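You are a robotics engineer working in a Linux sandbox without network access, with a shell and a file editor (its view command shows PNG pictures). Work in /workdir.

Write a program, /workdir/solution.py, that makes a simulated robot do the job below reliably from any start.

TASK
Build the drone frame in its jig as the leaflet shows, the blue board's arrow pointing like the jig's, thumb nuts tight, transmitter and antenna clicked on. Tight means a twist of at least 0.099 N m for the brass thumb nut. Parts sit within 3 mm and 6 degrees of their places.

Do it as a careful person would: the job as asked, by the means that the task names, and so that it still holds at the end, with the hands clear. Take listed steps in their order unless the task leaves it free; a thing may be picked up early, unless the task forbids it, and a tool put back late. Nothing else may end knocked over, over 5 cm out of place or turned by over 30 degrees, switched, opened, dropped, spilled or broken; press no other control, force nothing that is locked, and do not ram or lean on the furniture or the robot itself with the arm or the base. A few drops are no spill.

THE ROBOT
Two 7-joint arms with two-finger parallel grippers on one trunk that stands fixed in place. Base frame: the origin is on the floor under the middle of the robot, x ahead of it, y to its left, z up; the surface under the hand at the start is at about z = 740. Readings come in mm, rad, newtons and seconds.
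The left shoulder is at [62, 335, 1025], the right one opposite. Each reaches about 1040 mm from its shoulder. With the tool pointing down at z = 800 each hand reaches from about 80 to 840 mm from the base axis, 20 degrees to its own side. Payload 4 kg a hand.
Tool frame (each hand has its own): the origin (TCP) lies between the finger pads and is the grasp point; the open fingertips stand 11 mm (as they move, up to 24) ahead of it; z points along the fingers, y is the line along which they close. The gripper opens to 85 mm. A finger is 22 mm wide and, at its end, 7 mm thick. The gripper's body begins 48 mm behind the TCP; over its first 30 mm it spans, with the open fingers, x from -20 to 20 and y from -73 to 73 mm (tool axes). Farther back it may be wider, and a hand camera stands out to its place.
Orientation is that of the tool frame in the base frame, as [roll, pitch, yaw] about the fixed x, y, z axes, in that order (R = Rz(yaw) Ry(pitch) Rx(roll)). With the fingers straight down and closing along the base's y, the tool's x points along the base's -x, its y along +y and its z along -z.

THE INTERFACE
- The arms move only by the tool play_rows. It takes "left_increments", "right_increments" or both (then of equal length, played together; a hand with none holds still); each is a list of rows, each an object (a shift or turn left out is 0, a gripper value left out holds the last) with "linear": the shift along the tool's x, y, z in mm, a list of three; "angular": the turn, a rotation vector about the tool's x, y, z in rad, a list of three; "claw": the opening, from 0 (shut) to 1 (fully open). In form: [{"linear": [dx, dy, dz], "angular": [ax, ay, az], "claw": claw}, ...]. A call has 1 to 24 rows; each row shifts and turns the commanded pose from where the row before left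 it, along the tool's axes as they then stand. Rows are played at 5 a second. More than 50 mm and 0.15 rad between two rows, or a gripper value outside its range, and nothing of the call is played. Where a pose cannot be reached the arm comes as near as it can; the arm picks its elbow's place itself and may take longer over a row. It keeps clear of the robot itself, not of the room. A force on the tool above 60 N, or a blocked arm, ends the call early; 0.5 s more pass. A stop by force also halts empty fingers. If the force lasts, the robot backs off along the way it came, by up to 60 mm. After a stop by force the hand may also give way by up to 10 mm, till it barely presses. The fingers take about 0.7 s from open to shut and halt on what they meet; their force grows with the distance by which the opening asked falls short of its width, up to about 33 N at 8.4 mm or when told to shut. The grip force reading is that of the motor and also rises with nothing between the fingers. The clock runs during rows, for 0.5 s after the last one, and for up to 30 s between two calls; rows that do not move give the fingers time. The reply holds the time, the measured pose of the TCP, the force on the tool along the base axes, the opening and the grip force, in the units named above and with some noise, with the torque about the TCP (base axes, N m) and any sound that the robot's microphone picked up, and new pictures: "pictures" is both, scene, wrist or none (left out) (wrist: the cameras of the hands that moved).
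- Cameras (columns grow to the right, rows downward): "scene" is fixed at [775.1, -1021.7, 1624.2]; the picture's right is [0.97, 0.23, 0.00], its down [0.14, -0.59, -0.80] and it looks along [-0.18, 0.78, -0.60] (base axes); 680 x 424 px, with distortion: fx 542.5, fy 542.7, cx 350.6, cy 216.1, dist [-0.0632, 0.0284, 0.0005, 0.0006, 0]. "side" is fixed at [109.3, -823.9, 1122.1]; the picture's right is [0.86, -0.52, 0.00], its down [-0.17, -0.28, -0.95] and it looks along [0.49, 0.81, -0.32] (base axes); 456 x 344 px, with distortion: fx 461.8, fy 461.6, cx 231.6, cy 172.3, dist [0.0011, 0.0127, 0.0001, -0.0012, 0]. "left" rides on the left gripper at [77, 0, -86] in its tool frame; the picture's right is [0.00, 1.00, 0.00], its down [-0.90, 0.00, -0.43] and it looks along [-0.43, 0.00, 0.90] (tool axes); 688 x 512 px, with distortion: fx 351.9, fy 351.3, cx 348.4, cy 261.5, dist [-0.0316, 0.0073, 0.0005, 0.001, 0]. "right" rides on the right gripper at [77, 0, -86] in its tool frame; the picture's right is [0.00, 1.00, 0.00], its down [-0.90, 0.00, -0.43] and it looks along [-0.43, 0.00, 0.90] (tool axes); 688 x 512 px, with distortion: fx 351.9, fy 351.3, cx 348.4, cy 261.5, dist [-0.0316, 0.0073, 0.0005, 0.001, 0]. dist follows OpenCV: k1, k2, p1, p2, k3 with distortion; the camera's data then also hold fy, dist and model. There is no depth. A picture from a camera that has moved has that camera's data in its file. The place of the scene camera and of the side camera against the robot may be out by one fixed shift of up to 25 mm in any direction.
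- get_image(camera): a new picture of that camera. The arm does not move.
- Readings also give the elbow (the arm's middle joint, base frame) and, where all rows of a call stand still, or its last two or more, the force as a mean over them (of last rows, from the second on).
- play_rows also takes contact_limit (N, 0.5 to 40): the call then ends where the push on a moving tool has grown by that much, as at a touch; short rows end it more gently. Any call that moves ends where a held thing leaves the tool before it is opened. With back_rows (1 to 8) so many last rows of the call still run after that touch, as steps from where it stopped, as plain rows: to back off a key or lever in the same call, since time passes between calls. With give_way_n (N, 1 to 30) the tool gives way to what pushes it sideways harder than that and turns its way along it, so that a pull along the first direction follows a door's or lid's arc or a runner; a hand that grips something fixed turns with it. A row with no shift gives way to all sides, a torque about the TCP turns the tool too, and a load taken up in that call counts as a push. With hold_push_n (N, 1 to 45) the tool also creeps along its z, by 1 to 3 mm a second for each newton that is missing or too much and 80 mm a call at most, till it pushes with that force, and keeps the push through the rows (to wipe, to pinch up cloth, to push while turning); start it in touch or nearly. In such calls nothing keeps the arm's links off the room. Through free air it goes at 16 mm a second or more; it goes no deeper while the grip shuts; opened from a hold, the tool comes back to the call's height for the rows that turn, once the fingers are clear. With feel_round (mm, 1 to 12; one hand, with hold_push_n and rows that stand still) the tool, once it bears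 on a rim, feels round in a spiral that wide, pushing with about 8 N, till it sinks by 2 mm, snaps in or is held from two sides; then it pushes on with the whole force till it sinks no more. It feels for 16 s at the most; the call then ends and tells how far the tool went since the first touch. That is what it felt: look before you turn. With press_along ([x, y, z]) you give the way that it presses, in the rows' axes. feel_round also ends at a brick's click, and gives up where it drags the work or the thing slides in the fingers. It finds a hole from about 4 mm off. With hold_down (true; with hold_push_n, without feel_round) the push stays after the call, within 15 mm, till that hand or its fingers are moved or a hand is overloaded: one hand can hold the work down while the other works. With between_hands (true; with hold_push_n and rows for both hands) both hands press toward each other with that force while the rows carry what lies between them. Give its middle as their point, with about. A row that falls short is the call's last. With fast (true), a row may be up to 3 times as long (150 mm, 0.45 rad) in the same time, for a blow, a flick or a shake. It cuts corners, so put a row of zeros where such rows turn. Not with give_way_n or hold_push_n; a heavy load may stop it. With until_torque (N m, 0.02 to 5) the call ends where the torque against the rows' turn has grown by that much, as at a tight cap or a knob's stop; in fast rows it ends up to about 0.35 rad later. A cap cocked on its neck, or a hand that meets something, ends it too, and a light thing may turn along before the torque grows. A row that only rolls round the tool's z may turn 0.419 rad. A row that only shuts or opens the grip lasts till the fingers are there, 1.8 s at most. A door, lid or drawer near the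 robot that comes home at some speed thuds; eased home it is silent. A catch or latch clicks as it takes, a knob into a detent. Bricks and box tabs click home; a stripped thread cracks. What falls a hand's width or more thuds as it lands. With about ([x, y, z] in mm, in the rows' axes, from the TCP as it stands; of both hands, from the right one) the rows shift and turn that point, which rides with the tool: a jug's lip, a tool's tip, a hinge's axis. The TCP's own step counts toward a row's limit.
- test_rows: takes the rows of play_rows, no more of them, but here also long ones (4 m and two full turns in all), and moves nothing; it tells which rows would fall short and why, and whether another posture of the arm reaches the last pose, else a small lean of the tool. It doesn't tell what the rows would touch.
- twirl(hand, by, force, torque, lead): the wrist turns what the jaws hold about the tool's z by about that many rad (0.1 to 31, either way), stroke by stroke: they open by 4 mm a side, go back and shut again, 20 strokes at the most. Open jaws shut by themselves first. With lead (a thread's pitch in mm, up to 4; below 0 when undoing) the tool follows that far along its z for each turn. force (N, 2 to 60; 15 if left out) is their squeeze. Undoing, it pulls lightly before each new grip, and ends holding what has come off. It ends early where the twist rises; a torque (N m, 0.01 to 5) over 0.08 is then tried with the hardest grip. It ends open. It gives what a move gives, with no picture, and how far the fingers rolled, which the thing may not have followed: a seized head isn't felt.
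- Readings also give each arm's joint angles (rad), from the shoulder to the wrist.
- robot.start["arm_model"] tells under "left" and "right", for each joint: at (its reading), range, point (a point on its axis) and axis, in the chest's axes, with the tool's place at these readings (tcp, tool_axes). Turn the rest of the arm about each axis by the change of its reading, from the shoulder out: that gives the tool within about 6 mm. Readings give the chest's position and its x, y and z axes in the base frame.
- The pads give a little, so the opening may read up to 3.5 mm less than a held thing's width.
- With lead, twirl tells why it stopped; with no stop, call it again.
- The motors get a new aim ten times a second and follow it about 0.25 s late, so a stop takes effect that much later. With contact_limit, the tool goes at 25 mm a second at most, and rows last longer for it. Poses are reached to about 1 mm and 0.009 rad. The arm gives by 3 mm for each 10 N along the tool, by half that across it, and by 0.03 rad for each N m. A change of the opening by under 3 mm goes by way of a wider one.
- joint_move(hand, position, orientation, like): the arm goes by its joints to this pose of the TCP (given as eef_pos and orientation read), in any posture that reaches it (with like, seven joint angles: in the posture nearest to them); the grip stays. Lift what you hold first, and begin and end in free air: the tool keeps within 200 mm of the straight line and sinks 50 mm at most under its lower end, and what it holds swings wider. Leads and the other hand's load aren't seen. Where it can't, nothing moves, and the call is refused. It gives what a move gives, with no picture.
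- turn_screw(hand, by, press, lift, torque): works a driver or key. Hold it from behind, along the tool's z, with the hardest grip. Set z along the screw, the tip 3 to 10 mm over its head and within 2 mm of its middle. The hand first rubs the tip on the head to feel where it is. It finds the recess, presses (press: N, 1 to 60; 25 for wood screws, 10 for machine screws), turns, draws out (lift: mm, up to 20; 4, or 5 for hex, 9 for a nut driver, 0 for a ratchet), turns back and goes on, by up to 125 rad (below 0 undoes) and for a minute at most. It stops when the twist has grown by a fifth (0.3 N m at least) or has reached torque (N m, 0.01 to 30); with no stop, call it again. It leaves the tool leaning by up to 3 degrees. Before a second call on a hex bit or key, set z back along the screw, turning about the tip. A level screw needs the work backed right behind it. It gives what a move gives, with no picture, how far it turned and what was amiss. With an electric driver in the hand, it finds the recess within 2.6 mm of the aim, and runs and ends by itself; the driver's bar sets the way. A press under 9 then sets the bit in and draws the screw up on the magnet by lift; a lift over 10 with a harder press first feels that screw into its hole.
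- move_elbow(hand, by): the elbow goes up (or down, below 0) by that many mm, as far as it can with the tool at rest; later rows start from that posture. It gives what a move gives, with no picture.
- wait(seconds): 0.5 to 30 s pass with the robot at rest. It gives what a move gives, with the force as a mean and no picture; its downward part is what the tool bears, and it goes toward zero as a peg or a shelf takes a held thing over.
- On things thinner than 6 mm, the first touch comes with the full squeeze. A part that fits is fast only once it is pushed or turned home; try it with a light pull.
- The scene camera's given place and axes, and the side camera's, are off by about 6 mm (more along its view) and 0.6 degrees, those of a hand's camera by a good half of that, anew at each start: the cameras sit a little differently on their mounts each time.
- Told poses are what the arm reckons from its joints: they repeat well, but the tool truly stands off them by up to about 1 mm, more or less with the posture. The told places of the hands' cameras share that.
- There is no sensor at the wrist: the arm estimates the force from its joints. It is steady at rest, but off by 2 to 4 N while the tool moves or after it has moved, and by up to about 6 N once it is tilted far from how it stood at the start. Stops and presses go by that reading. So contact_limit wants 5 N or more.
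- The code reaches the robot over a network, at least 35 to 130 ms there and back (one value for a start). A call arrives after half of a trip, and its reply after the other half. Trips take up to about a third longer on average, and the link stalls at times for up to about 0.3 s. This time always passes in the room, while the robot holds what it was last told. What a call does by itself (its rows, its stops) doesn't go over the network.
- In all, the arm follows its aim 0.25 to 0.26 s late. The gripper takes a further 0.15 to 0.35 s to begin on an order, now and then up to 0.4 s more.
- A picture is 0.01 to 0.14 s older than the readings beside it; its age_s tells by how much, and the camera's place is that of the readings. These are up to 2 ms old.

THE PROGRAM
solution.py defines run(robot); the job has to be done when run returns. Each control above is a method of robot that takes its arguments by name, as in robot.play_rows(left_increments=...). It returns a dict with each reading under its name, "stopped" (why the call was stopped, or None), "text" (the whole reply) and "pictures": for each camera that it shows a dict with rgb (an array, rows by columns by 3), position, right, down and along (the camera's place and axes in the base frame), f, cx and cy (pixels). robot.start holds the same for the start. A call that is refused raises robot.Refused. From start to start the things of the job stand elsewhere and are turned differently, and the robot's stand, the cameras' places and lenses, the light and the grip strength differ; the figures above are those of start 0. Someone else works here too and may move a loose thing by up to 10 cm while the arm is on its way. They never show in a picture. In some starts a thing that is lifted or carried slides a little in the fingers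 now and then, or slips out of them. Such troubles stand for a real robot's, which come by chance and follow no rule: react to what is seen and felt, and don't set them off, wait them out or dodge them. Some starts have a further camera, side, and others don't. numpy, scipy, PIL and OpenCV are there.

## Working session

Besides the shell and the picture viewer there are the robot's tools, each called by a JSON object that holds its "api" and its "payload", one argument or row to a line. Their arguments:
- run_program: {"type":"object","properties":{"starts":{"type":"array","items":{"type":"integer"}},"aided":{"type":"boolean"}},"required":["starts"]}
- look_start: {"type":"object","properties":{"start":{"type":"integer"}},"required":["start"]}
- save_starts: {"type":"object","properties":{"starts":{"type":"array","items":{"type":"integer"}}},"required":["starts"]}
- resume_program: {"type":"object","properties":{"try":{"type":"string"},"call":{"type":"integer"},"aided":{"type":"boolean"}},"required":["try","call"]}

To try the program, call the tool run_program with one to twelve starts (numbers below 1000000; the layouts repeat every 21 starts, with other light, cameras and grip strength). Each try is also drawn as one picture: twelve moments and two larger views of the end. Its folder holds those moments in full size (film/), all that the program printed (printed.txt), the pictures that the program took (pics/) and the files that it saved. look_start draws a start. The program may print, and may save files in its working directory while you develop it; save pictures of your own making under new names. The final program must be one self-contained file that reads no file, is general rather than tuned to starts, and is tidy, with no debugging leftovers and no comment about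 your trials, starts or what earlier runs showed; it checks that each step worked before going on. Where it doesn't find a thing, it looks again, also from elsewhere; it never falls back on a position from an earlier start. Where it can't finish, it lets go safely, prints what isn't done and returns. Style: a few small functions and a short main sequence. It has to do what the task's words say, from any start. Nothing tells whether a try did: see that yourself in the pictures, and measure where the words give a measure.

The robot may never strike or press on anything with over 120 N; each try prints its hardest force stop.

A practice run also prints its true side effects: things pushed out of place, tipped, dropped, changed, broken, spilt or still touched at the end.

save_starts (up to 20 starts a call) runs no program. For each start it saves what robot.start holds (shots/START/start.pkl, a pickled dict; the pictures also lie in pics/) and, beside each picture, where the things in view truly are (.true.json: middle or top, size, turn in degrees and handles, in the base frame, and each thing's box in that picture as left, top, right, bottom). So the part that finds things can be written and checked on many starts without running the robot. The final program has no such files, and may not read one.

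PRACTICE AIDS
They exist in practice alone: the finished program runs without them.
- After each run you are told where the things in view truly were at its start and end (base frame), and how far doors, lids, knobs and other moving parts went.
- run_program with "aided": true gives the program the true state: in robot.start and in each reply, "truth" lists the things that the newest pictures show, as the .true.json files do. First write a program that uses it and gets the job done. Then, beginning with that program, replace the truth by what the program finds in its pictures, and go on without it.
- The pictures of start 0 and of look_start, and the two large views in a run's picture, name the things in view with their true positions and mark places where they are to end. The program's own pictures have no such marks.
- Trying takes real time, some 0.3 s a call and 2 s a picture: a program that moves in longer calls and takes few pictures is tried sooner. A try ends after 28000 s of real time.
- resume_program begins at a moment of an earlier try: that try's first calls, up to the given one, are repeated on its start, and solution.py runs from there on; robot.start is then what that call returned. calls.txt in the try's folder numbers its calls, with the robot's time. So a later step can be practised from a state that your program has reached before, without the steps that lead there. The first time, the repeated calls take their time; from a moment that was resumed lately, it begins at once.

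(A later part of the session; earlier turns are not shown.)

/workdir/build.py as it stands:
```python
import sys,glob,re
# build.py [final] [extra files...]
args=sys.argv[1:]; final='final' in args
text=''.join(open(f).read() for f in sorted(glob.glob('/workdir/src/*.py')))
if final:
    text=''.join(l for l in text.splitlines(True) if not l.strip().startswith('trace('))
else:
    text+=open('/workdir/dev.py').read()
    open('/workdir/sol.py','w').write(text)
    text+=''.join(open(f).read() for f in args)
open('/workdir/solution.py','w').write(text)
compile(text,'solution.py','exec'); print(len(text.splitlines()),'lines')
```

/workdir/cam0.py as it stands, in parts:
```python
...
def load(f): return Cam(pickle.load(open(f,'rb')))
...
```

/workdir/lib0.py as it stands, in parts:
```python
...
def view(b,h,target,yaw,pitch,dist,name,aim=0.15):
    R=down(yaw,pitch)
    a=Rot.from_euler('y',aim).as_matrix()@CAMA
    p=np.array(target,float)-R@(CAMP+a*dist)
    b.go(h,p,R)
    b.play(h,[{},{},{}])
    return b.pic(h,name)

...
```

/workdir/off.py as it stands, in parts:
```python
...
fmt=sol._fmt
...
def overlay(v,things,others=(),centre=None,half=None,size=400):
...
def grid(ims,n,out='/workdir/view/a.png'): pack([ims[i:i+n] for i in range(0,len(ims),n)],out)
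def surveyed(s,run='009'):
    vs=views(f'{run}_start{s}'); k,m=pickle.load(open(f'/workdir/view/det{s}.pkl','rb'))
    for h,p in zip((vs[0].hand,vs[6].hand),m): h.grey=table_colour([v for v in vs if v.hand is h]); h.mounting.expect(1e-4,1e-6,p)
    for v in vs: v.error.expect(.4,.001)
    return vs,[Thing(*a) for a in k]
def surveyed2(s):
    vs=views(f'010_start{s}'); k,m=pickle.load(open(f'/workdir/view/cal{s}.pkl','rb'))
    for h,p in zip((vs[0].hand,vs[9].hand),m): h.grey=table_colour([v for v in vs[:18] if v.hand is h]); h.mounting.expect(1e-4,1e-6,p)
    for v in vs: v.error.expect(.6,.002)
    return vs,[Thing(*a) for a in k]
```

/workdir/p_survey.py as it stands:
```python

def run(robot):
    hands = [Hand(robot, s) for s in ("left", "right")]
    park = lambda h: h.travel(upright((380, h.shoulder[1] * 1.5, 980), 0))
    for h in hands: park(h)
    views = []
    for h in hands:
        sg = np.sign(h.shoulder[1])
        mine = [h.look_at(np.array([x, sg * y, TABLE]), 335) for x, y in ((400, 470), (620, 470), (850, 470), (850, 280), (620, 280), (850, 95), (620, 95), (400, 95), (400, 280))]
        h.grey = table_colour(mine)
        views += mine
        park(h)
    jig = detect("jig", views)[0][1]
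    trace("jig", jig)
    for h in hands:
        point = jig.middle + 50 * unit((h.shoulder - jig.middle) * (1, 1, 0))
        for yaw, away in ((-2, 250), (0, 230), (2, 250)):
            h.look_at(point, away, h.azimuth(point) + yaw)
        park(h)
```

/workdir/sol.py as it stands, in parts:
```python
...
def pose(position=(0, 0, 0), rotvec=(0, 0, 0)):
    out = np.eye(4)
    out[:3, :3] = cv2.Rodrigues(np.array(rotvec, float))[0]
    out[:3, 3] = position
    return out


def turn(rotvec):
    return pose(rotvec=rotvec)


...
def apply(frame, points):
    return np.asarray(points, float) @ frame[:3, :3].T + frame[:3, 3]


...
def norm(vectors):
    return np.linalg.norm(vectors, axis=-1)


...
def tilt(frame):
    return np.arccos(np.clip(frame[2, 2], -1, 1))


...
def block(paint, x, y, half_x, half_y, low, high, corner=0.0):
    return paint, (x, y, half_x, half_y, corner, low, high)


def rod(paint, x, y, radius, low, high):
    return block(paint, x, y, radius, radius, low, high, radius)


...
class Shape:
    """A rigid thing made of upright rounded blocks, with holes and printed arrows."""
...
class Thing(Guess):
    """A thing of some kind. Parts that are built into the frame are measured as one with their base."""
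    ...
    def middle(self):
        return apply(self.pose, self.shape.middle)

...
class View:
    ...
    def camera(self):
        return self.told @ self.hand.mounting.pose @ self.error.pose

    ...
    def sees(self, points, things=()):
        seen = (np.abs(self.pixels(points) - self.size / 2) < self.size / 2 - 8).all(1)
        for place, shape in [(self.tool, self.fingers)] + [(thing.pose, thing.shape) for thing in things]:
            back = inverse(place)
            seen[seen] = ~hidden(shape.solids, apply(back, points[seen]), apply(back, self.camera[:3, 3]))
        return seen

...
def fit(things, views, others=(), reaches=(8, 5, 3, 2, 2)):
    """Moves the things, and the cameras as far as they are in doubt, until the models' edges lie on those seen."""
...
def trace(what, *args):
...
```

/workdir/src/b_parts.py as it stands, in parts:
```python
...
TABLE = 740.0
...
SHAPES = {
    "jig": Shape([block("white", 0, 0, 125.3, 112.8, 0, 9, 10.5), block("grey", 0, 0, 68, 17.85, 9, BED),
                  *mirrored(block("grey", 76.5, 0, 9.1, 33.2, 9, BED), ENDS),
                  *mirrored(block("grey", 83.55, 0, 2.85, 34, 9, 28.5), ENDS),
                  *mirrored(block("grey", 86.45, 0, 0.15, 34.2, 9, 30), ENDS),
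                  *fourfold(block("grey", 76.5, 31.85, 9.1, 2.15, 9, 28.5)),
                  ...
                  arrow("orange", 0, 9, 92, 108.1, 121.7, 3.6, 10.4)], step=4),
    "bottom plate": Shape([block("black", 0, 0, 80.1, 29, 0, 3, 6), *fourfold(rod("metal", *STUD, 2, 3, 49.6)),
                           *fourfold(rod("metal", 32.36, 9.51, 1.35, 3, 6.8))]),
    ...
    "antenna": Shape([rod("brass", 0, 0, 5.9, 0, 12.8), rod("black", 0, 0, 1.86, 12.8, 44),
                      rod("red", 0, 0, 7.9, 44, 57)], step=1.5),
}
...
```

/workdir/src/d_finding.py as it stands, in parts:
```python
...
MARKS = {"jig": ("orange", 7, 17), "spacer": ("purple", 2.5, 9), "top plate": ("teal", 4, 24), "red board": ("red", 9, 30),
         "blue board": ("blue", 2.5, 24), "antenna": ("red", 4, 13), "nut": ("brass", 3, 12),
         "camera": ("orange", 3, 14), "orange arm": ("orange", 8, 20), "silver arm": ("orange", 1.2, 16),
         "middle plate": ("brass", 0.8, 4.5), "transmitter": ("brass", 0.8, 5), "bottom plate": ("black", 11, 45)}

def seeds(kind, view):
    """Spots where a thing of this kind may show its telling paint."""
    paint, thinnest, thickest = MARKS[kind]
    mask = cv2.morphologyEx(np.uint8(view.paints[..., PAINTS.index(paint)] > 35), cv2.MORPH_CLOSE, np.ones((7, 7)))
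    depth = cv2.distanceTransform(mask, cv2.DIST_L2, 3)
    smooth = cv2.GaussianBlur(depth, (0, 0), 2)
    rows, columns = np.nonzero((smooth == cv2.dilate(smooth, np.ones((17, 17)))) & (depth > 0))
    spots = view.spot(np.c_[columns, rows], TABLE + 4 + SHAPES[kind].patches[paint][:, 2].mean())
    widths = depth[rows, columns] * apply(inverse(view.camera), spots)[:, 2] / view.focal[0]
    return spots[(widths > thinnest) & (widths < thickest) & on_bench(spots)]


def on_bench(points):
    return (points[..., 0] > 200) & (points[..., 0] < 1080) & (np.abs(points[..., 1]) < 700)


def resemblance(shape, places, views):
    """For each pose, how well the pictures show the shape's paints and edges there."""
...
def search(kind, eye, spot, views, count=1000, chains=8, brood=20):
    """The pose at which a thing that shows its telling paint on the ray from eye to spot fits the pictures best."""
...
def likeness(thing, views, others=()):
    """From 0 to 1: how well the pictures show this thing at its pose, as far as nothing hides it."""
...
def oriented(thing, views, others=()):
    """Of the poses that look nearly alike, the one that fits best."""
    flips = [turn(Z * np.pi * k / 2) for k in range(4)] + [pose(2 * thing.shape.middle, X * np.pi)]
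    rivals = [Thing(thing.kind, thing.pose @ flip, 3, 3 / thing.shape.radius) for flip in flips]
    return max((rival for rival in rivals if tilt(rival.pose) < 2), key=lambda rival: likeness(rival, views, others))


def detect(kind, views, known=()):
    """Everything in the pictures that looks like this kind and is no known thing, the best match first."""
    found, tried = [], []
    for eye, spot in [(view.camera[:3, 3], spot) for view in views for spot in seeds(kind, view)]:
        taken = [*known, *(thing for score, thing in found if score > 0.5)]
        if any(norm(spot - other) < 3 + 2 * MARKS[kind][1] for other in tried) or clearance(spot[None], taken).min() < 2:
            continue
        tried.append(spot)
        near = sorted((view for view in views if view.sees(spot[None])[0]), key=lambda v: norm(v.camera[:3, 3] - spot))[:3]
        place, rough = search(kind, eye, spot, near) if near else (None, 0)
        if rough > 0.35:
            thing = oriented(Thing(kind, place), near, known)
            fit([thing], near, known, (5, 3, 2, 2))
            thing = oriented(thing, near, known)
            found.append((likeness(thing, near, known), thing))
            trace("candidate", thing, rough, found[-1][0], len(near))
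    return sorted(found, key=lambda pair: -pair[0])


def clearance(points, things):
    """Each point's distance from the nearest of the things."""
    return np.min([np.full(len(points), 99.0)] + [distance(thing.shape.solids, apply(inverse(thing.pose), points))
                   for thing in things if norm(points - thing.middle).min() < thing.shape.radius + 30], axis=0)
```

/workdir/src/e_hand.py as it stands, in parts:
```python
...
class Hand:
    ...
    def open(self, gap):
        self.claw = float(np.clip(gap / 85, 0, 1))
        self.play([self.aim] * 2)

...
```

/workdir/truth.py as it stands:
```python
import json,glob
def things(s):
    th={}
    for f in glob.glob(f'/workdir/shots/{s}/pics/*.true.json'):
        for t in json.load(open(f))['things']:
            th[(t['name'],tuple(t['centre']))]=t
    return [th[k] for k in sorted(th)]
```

View /workdir/view/a.png

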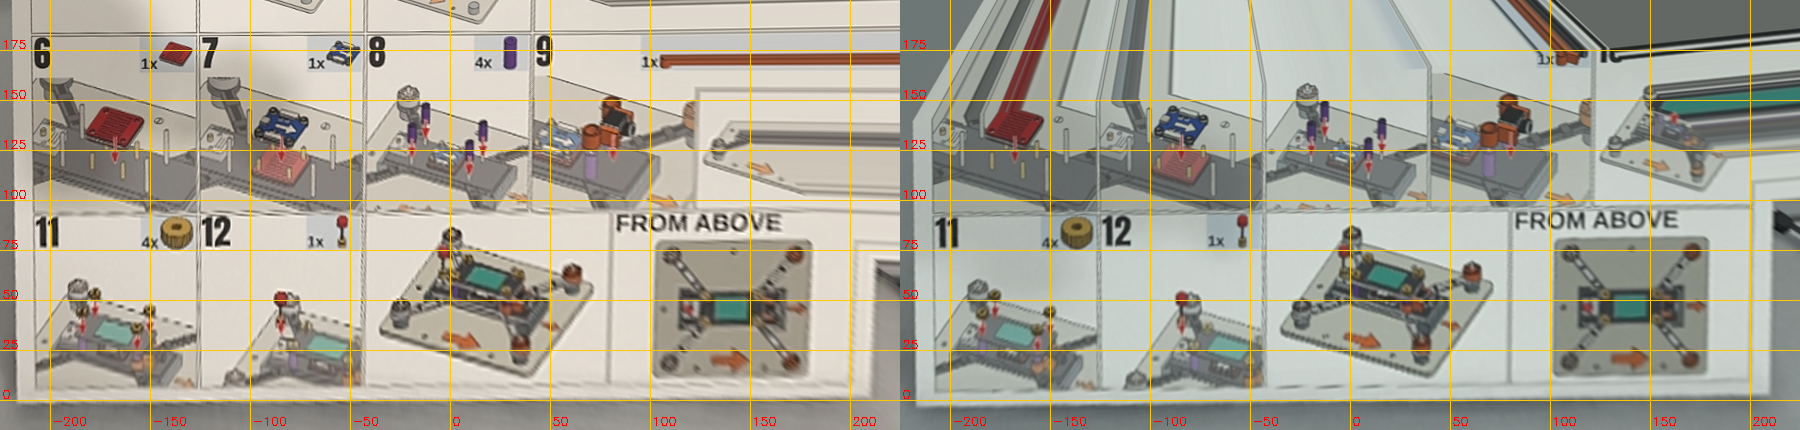

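```bash
cd /workdir; python - <<'E'
s=open('/workdir/src/b_parts.py').read()
s=s.replace('''    "bottom plate": Shape([''','''    "leaflet": Shape([block(None, 0, 150, 214, 150, -120, 0), block("red", -164, 137, 9, 7, 0, 0.1),
                      block("brass", -133, 84, 7, 7, 0, 0.1), block("teal", 21, 61, 8, 5, 0, 0.1),
                      block("teal", 143, 46, 8, 5, 0, 0.1)]),
    "bottom plate": Shape([''',1)
s=s.replace('''rod("red", 0, 0, 7.9, 44, 57)], step=1.5)''','''rod("red", 0, 0, 7.9, 44, 56.3)], step=1.5)''')
open('/workdir/src/b_parts.py','w').write(s)
s=open('/workdir/src/d_finding.py').read()
a=s.index('def detect('); b=s.index('def clearance(')
s=s[:a]+'''def detect(kind, count, views, known):
    """Up to so many things of this kind that the pictures show, besides the known things."""
    found, tried = [], []
    for eye, spot in [(view.camera[:3, 3], spot) for view in views for spot in seeds(kind, view, known)]:
        sure = distinct([thing for score, thing in found if score > 0.55], known)
        if len(sure) >= count:
            break
        if any(norm(spot - other) < 3 + 2 * MARKS[kind][1] for other in tried) or clearance(spot[None], sure)[0] < 2:
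            continue
        tried.append(spot)
        near = sorted((view for view in views if view.sees(spot[None])[0]), key=lambda v: norm(v.camera[:3, 3] - spot))
        place, rough = search(kind, eye, spot, near[:3])
        if rough > 0.35:
            thing = oriented(Thing(kind, place), near[:3], known)
            fit([thing], near[:4], known, (5, 3, 2, 2))
            thing = oriented(thing, near[:3], known)
            found.append((likeness(thing, near[:4], known) * (thing.pose[2, 2] + 5) / 6, thing))
            trace("candidate", thing, rough, found[-1][0], len(near))
    return distinct([thing for score, thing in sorted(found, key=lambda pair: -pair[0]) if score > 0.25], known)[:count]


def distinct(things, known):
    """Those of the things that rest near the table and don't stick in a known or an earlier one."""
    kept = []
    for thing in things:
        skin = apply(thing.pose, thing.shape.skin)
        if abs(skin[:, 2].min() - TABLE - 25) < 33 and (clearance(skin, [*known, *kept]) < -0.7).mean() < 0.4 \\
                and all(norm(thing.middle - other.middle) > 0.6 * thing.shape.radius
                        for other in [*known, *kept] if abs(other.shape.radius - thing.shape.radius) < 1):
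            kept.append(thing)
    return kept


def find_leaflet(jig, views):
    places = np.array([jig.pose @ pose((x, y, 0), Z * yaw) @ turn(X * np.pi / 3)
                       for x, y, yaw in product(range(-200, 201, 7), range(125, 260, 5), np.linspace(-0.14, 0.14, 9))])
    views = [view for view in views if view.sees(apply(jig.pose, [(0, 230, 60)]))[0]]
    return Thing("leaflet", places[resemblance(SHAPES["leaflet"], places, views).argmax()])


'''+s[b:]
s=s.replace("def seeds(kind, view):","def seeds(kind, view, known):")
s=s.replace('''    return spots[(widths > thinnest) & (widths < thickest) & on_bench(spots)]
''','''    spots = spots[(widths > thinnest) & (widths < thickest) & on_bench(spots)]
    return spots[view.sees(spots, [thing for thing in known if thing.kind not in ("jig", "top plate")])]
''')
open('/workdir/src/d_finding.py','w').write(s)
E
cat > t_det.py <<'E'
from off import *
import sys
from truth import things
NAMES={'bottom plate':'bottom plate','middle plate':'middle plate','top plate':'top plate','orange arm':'orange motor arm','silver arm':'silver motor arm','spacer':'purple spacer','red board':'red speed controller','blue board':'blue flight controller','camera':'orange camera','nut':'brass thumb nut'}
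COUNT={'orange arm':2,'silver arm':2,'spacer':4,'nut':4}
for s in map(int,sys.argv[1:]):
    vs,k=surveyed2(s) if s>114 else surveyed(s); t0=time.time(); jig=k[0]
    known=[jig,find_leaflet(jig,vs)]; out=[f"{s} leaflet {fmt(known[1].pose[:2,3].round())} {time.time()-t0:.0f}s"]; ims=[]
    for kind in list(MARKS)[1:]:
        cands=[]; sol.trace=lambda w,*a: cands.append(a)
        n=COUNT.get(kind,1); f=detect(kind,n,vs,known); known+=f
        tr=[np.array(t['centre']) for t in things(s%21) if t['name']==NAMES.get(kind)]
        miss=[c for c in tr if min([norm(c-t.middle) for t in f]+[99])>(4 if s>114 else 6)]
        sc={id(a[0]):a[2] for a in cands}; false=max([a[2] for a in cands if all(norm(a[0].middle-t.middle)>t.shape.radius for t in f)]+[0])
        out.append(f"{kind[:3]} "+' '.join(f'{sc[id(t)]*100:.0f}'+(f't{np.degrees(tilt(t.pose)):.0f}' if tilt(t.pose)>.1 else '') for t in f)+f'|{false*100:.0f}'+(f' MISS {fmt(miss)} {fmt([min(f,key=lambda t:norm(t.middle-miss[0])).middle.round()] if f else [])}' if miss else '')+(' SHORT' if len(f)<n else ''))
    print('; '.join(out),f'{time.time()-t0:.0f}s',flush=True)
    pickle.dump([(t.kind,t.pose) for t in known],open(f'view/known{s}.pkl','wb'))
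E
python build.py p_survey.py; export OMP_NUM_THREADS=1 OPENBLAS_NUM_THREADS=1; (timeout 550 python t_det.py 115 116 118 120 112 > /tmp/a.txt 2>&1 &  timeout 550 python t_det.py 121 123 124 126 113 > /tmp/b.txt 2>&1; wait); cat /tmp/a.txt /tmp/b.txt | cut -c1-500
```

```text
795 lines
115 leaflet [819.0, 68.0] 2s; spa 81 77 69 64|0; top 55|0; red 77|0; blu 60|0; ant 26|14; nut 78 69 68 58|23; cam 69|19; ora 64 64|19; sil 56 55|38; mid 62|5; tra 44|33; bot 58|0 49s
116 leaflet [827.0, 62.0] 1s; spa 73 73 72 59|0; top 88|0; red 80|16; blu 61|0; ant 42|19; nut 78 74 71t9 60|7; cam 55|13; ora 62 51|8 MISS [[665.0, -168.0, 757.0]] [[664.0, -169.0, 761.0]]; sil 60 55|41; mid 62t7|6; tra 57|9; bot 64|10 53s
numpy/_core/fromnumeric.py:3860: RuntimeWarning: Mean of empty slice.
  return _methods._mean(a, axis=axis, dtype=dtype,
numpy/_core/_methods.py:144: RuntimeWarning: invalid value encountered in scalar divide
  ret = ret.dtype.type(ret / rcount)
118 leaflet [803.0, 131.0] 1s; spa 75 74 74 58t7|0 MISS [[476.0, -92.0, 755.0]] [[472.0, -95.0, 750.0]]; top 89|0; red 77|20; blu 55|0; ant 47|15; nut 74 71 67 63|25; cam 65|16; ora 66 57|24; sil 61 60|65; mid 65|4; tra 36t55|36; bot 68|0 44s
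120 leaflet [808.0, 105.0] 1s; spa 75 67 66 41t7|0 MISS [[693.0, -2.0, 764.0], [819.0, -354.0, 755.0]] [[696.0, -2.0, 758.0]]; top 91|0; red 82|0; blu 62t12|0; ant 54|17; nut 73t11 71 63t13 62t6|0; cam 72|16; ora 62 58|12; sil 55 50|51; mid 55t11|9; tra 61t19|17; bot 67|0 76s
112 leaflet [837.0, 97.0] 1s; spa 75 75 70 69|0 MISS [[720.0, -304.0, 763.0]] [[717.0, -312.0, 753.0]]; top 73|0; red 82|12; blu 65t13|0; ant 53|26; nut 70 69 68 53t39|48; cam 62|17; ora 64 63|10; sil 54 50|51; mid 50|26; tra 55|30; bot 67|0 48s
121 leaflet [766.0, 28.0] 1s; spa 67 54t7 53 51|0; top 55|0; red 88|10; blu 65|0; ant 35|9; nut 75 72 70 56|20; cam 69|8; ora 62 56|10; sil 61 50|44; mid 59|5; tra 67|9; bot 61|14 55s
123 leaflet [823.0, -57.0] 1s; spa 74 72 69 60|0; top 64|0; red 82|0; blu 70|0; ant 49|9; nut 76 72 71 35t57|29 MISS [[582.0, -520.0, 745.0]] [[820.0, -434.0, 749.0]]; cam 71|11; ora 67 66|7; sil 63 56|50; mid 61|13; tra 57|5; bot 67|12 51s
124 leaflet [823.0, 27.0] 1s; spa 70 69 69 66|0 MISS [[718.0, -19.0, 764.0]] [[721.0, -18.0, 761.0]]; top 71|0; red 67|0; blu 55t15|0; ant 41|9; nut 80 70 67 62t14|14 MISS [[556.0, -137.0, 747.0]] [[556.0, -140.0, 743.0]]; cam 67|13; ora 62 55|12; sil 58 53|45; mid 58|6; tra 54|32; bot 76|0 90s
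126 leaflet [748.0, 133.0] 1s; spa 75 71 68 65|0; top 88|0; red 79|0; blu 56|0; ant 54|14; nut 73t6 72 67 62|0; cam 63|25; ora 62 60|12; sil 59 50|51; mid 64|0; tra 62|14; bot 60|19 50s
113 leaflet [832.0, 101.0] 1s; spa 71 67 61 53t23|0; top 72|0; red 79|25; blu 45t9|14; ant 48|19; nut 78 70t7 64|61 SHORT; cam 65|17; ora 64 64|12; sil 57 54|56; mid 66|0; tra 55|21; bot 70|0 27s
```

```bash
cd /workdir; export OMP_NUM_THREADS=1 OPENBLAS_NUM_THREADS=1; sed -i 's/fit(\[thing\], near\[:4\], known, (5, 3, 2, 2))/fit([thing], near[:4], known, (8, 6, 4, 3, 2, 2))/; s/thing.pose @ flip, 3, 3 \/ thing.shape.radius)/thing.pose @ flip, 8, 3 \/ thing.shape.radius)/' src/d_finding.py; python build.py p_survey.py; python - <<'E'
from off import *
import cProfile,pstats
ims=[]
for s,kind,c in ((123,'nut',(582,-520,745)),(118,'transmitter',(410,487,748)),(124,'nut',(556,-137,747)),(120,'spacer',(693,-2,764)),(113,'nut',(690,169,754))):
    vs,k=surveyed2(s) if s>114 else surveyed(s); c=np.array(c,float)
    known=[Thing(*a) for a in pickle.load(open(f'view/known{s}.pkl','rb'))][:2]
    cands=[]; sol.trace=lambda w,*a: cands.append(a)
    if kind=='transmitter':
        pr=cProfile.Profile(); pr.enable()
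    detect(kind,9,vs,known)
    if kind=='transmitter':
        pr.disable(); st=pstats.Stats(pr); print([(k[2],v[0],round(v[3],1)) for k,v in sorted(st.stats.items(),key=lambda kv:-kv[1][3])[:12]])
    cs=[a for a in cands if norm(a[0].middle-c)<30]; print(s,fmt(cs))
    near=sorted((v for v in vs if v.sees(c[None])[0]),key=lambda v:norm(v.camera[:3,3]-c))[:4]
    row=[overlay(v,[a[0] for a in cs[:1]],centre=c,half=28,size=170) for v in near]
    ims+=row+[row[0]*0]*(4-len(row))
grid(ims,8)
E
```

```text
795 lines
123 [[<nut [581.16 -520.23 739.99 y46.5 t-1.7,5.6]>, 0.84, 0.60, 2], [<nut [578.68 -520.68 749.80 y29.4 t-33.7,93.9]>, 0.72, 0.25, 3]]
[('detect', 1, 34.4), ('likeness', 1081, 12.8), ('search', 137, 11.4), ('oriented', 224, 11.3), ('<built-in method builtins.max>', 288, 11.3), ('<lambda>', 969, 11.2), ('resemblance', 1632, 10.4), ('edges', 4759, 10.3), ('sees', 16372, 10.0), ('paint_at', 20436, 9.5), ('hidden', 34672, 8.1), ('pixels', 46326, 6.9)]
118 [[<transmitter [410.24 484.74 740.88 y105.6 t0.7,1.2]>, 0.74, 0.48, 4]]
124 [[<nut [554.99 -139.30 737.68 y81.6 t8.4,10.9]>, 0.97, 0.64, 7], [<nut [554.99 -139.47 737.63 y8.5 t7.4,10.6]>, 0.96, 0.64, 8]]
120 [[<spacer [696.11 -1.91 745.27 y28.2 t0.3,-0.5]>, 0.91, 0.71, 11], [<spacer [696.25 -1.93 745.27 y107.2 t0.2,-0.8]>, 0.93, 0.71, 11], [<spacer [696.84 -2.28 745.82 y94.6 t-0.6,-2.4]>, 0.95, 0.71, 10]]
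113 [[<nut [689.94 169.07 743.53 y19.7 t10.8,-3.8]>, 0.87, 0.59, 3]]
```

View /workdir/view/a.png

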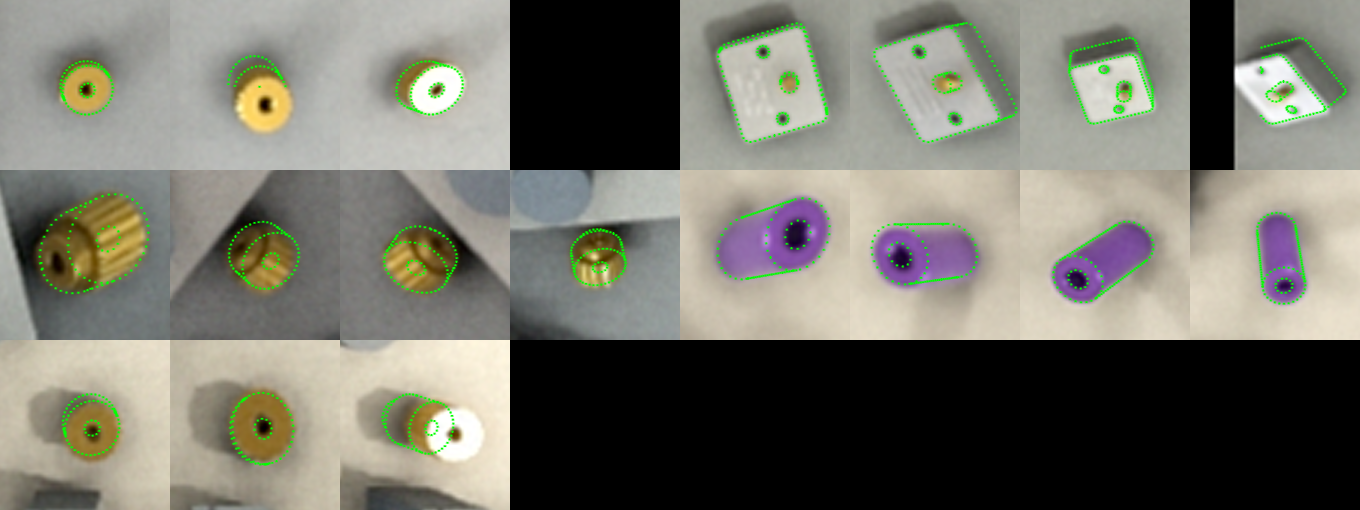

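```bash
cd /workdir && ls && wc -l src/*.py && cat build.py dev.py
```

```text
build.py
cam0.py
crop.py
dev.py
dims.py
dims0.pkl
dims1.pkl
dims2.pkl
dims2.py
dims3.py
dims4.py
griprect.py
lib0.py
mont.py
off.py
p_survey.py
pics
rect.py
runs
sheet.py
shots
sol.py
solution.py
src
start0
t_cal.py
t_det.py
truth.py
view
  229 src/a_geometry.py
   76 src/b_parts.py
  174 src/c_vision.py
  140 src/d_finding.py
  120 src/e_hand.py
  739 total
import sys,glob,re
# build.py [final] [extra files...]
args=sys.argv[1:]; final='final' in args
text=''.join(open(f).read() for f in sorted(glob.glob('/workdir/src/*.py')))
if final:
    text=''.join(l for l in text.splitlines(True) if not l.strip().startswith('trace('))
else:
    text+=open('/workdir/dev.py').read()
    open('/workdir/sol.py','w').write(text)
    text+=''.join(open(f).read() for f in args)
open('/workdir/solution.py','w').write(text)
compile(text,'solution.py','exec'); print(len(text.splitlines()),'lines')


import pickle as _pk, time as _time, sys as _sys
_LOG = []
_N = [0, 0.0]
def _fmt(a):
    if isinstance(a, Thing):
        return f"<{a.kind} {_fmt(a.pose)}>"
    if isinstance(a, np.ndarray) and a.shape == (4, 4):
        if a[2, 2] < -0.2:
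            t = attitude(a); return f"[{t[0]:.2f} {t[1]:.2f} {t[2]:.2f} y{np.degrees(t[3]):.1f} l{np.degrees(t[4]):.1f},{np.degrees(t[5]):.1f}]"
        l = swing(Z, a[:3, 2]); b = turn(-l) @ a
        return f"[{a[0,3]:.2f} {a[1,3]:.2f} {a[2,3]:.2f} y{np.degrees(np.arctan2(b[1,0],b[0,0])):.1f} t{np.degrees(l[0]):.1f},{np.degrees(l[1]):.1f}]"
    if isinstance(a, np.ndarray) and a.shape == (6,):
        return "(" + " ".join(f"{v:.2f}" for v in np.r_[a[:3], np.degrees(a[3:])]) + ")"
    if isinstance(a, np.ndarray):
        return str(np.round(a, 2).tolist())
    if isinstance(a, (float, np.floating)):
        return f"{a:.2f}"
    if isinstance(a, (list, tuple)):
        return "[" + ", ".join(_fmt(v) for v in a) + "]"
    return str(a)
def trace(what, *args):
    if what == "play":
        h, n, o = args; r = h.reply; _N[1] = r["time"]
        extra = {k: v for k, v in r.items() if not k.startswith(("left_", "right_", "chest", "left joints allow", "right joints allow")) and k not in ("text", "time", "pictures", "truth", "stopped")}
        line = f"   . {h.side[0]} {n} {o or ''} {_fmt(h.tool)} e{_fmt(difference(h.tool, h.aim))} g{h.gap} F{h.force.tolist()} q7 {h.joints[6]} {r['stopped'] or ''} {extra or ''}"
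    elif what == "picture":
        h, p = args; _N[0] += 1
        with open(f"v{_N[0]:03d}.pkl", "wb") as f:
            q = dict(p); q["rgb"] = cv2.imencode(".png", p["rgb"])[1]
            _pk.dump(dict(picture=q, side=h.side, gap=h.gap, mount=h.mount, mounting=h.mounting.pose, grey=getattr(h, 'grey', None)), f)
        line = f"   # picture {_N[0]}"
    else:
        line = what + " " + " ".join(_fmt(a) for a in args)
    with open("log.txt", "a") as f:
        f.write(f"{_N[1]:7.1f} {line}\n")
```

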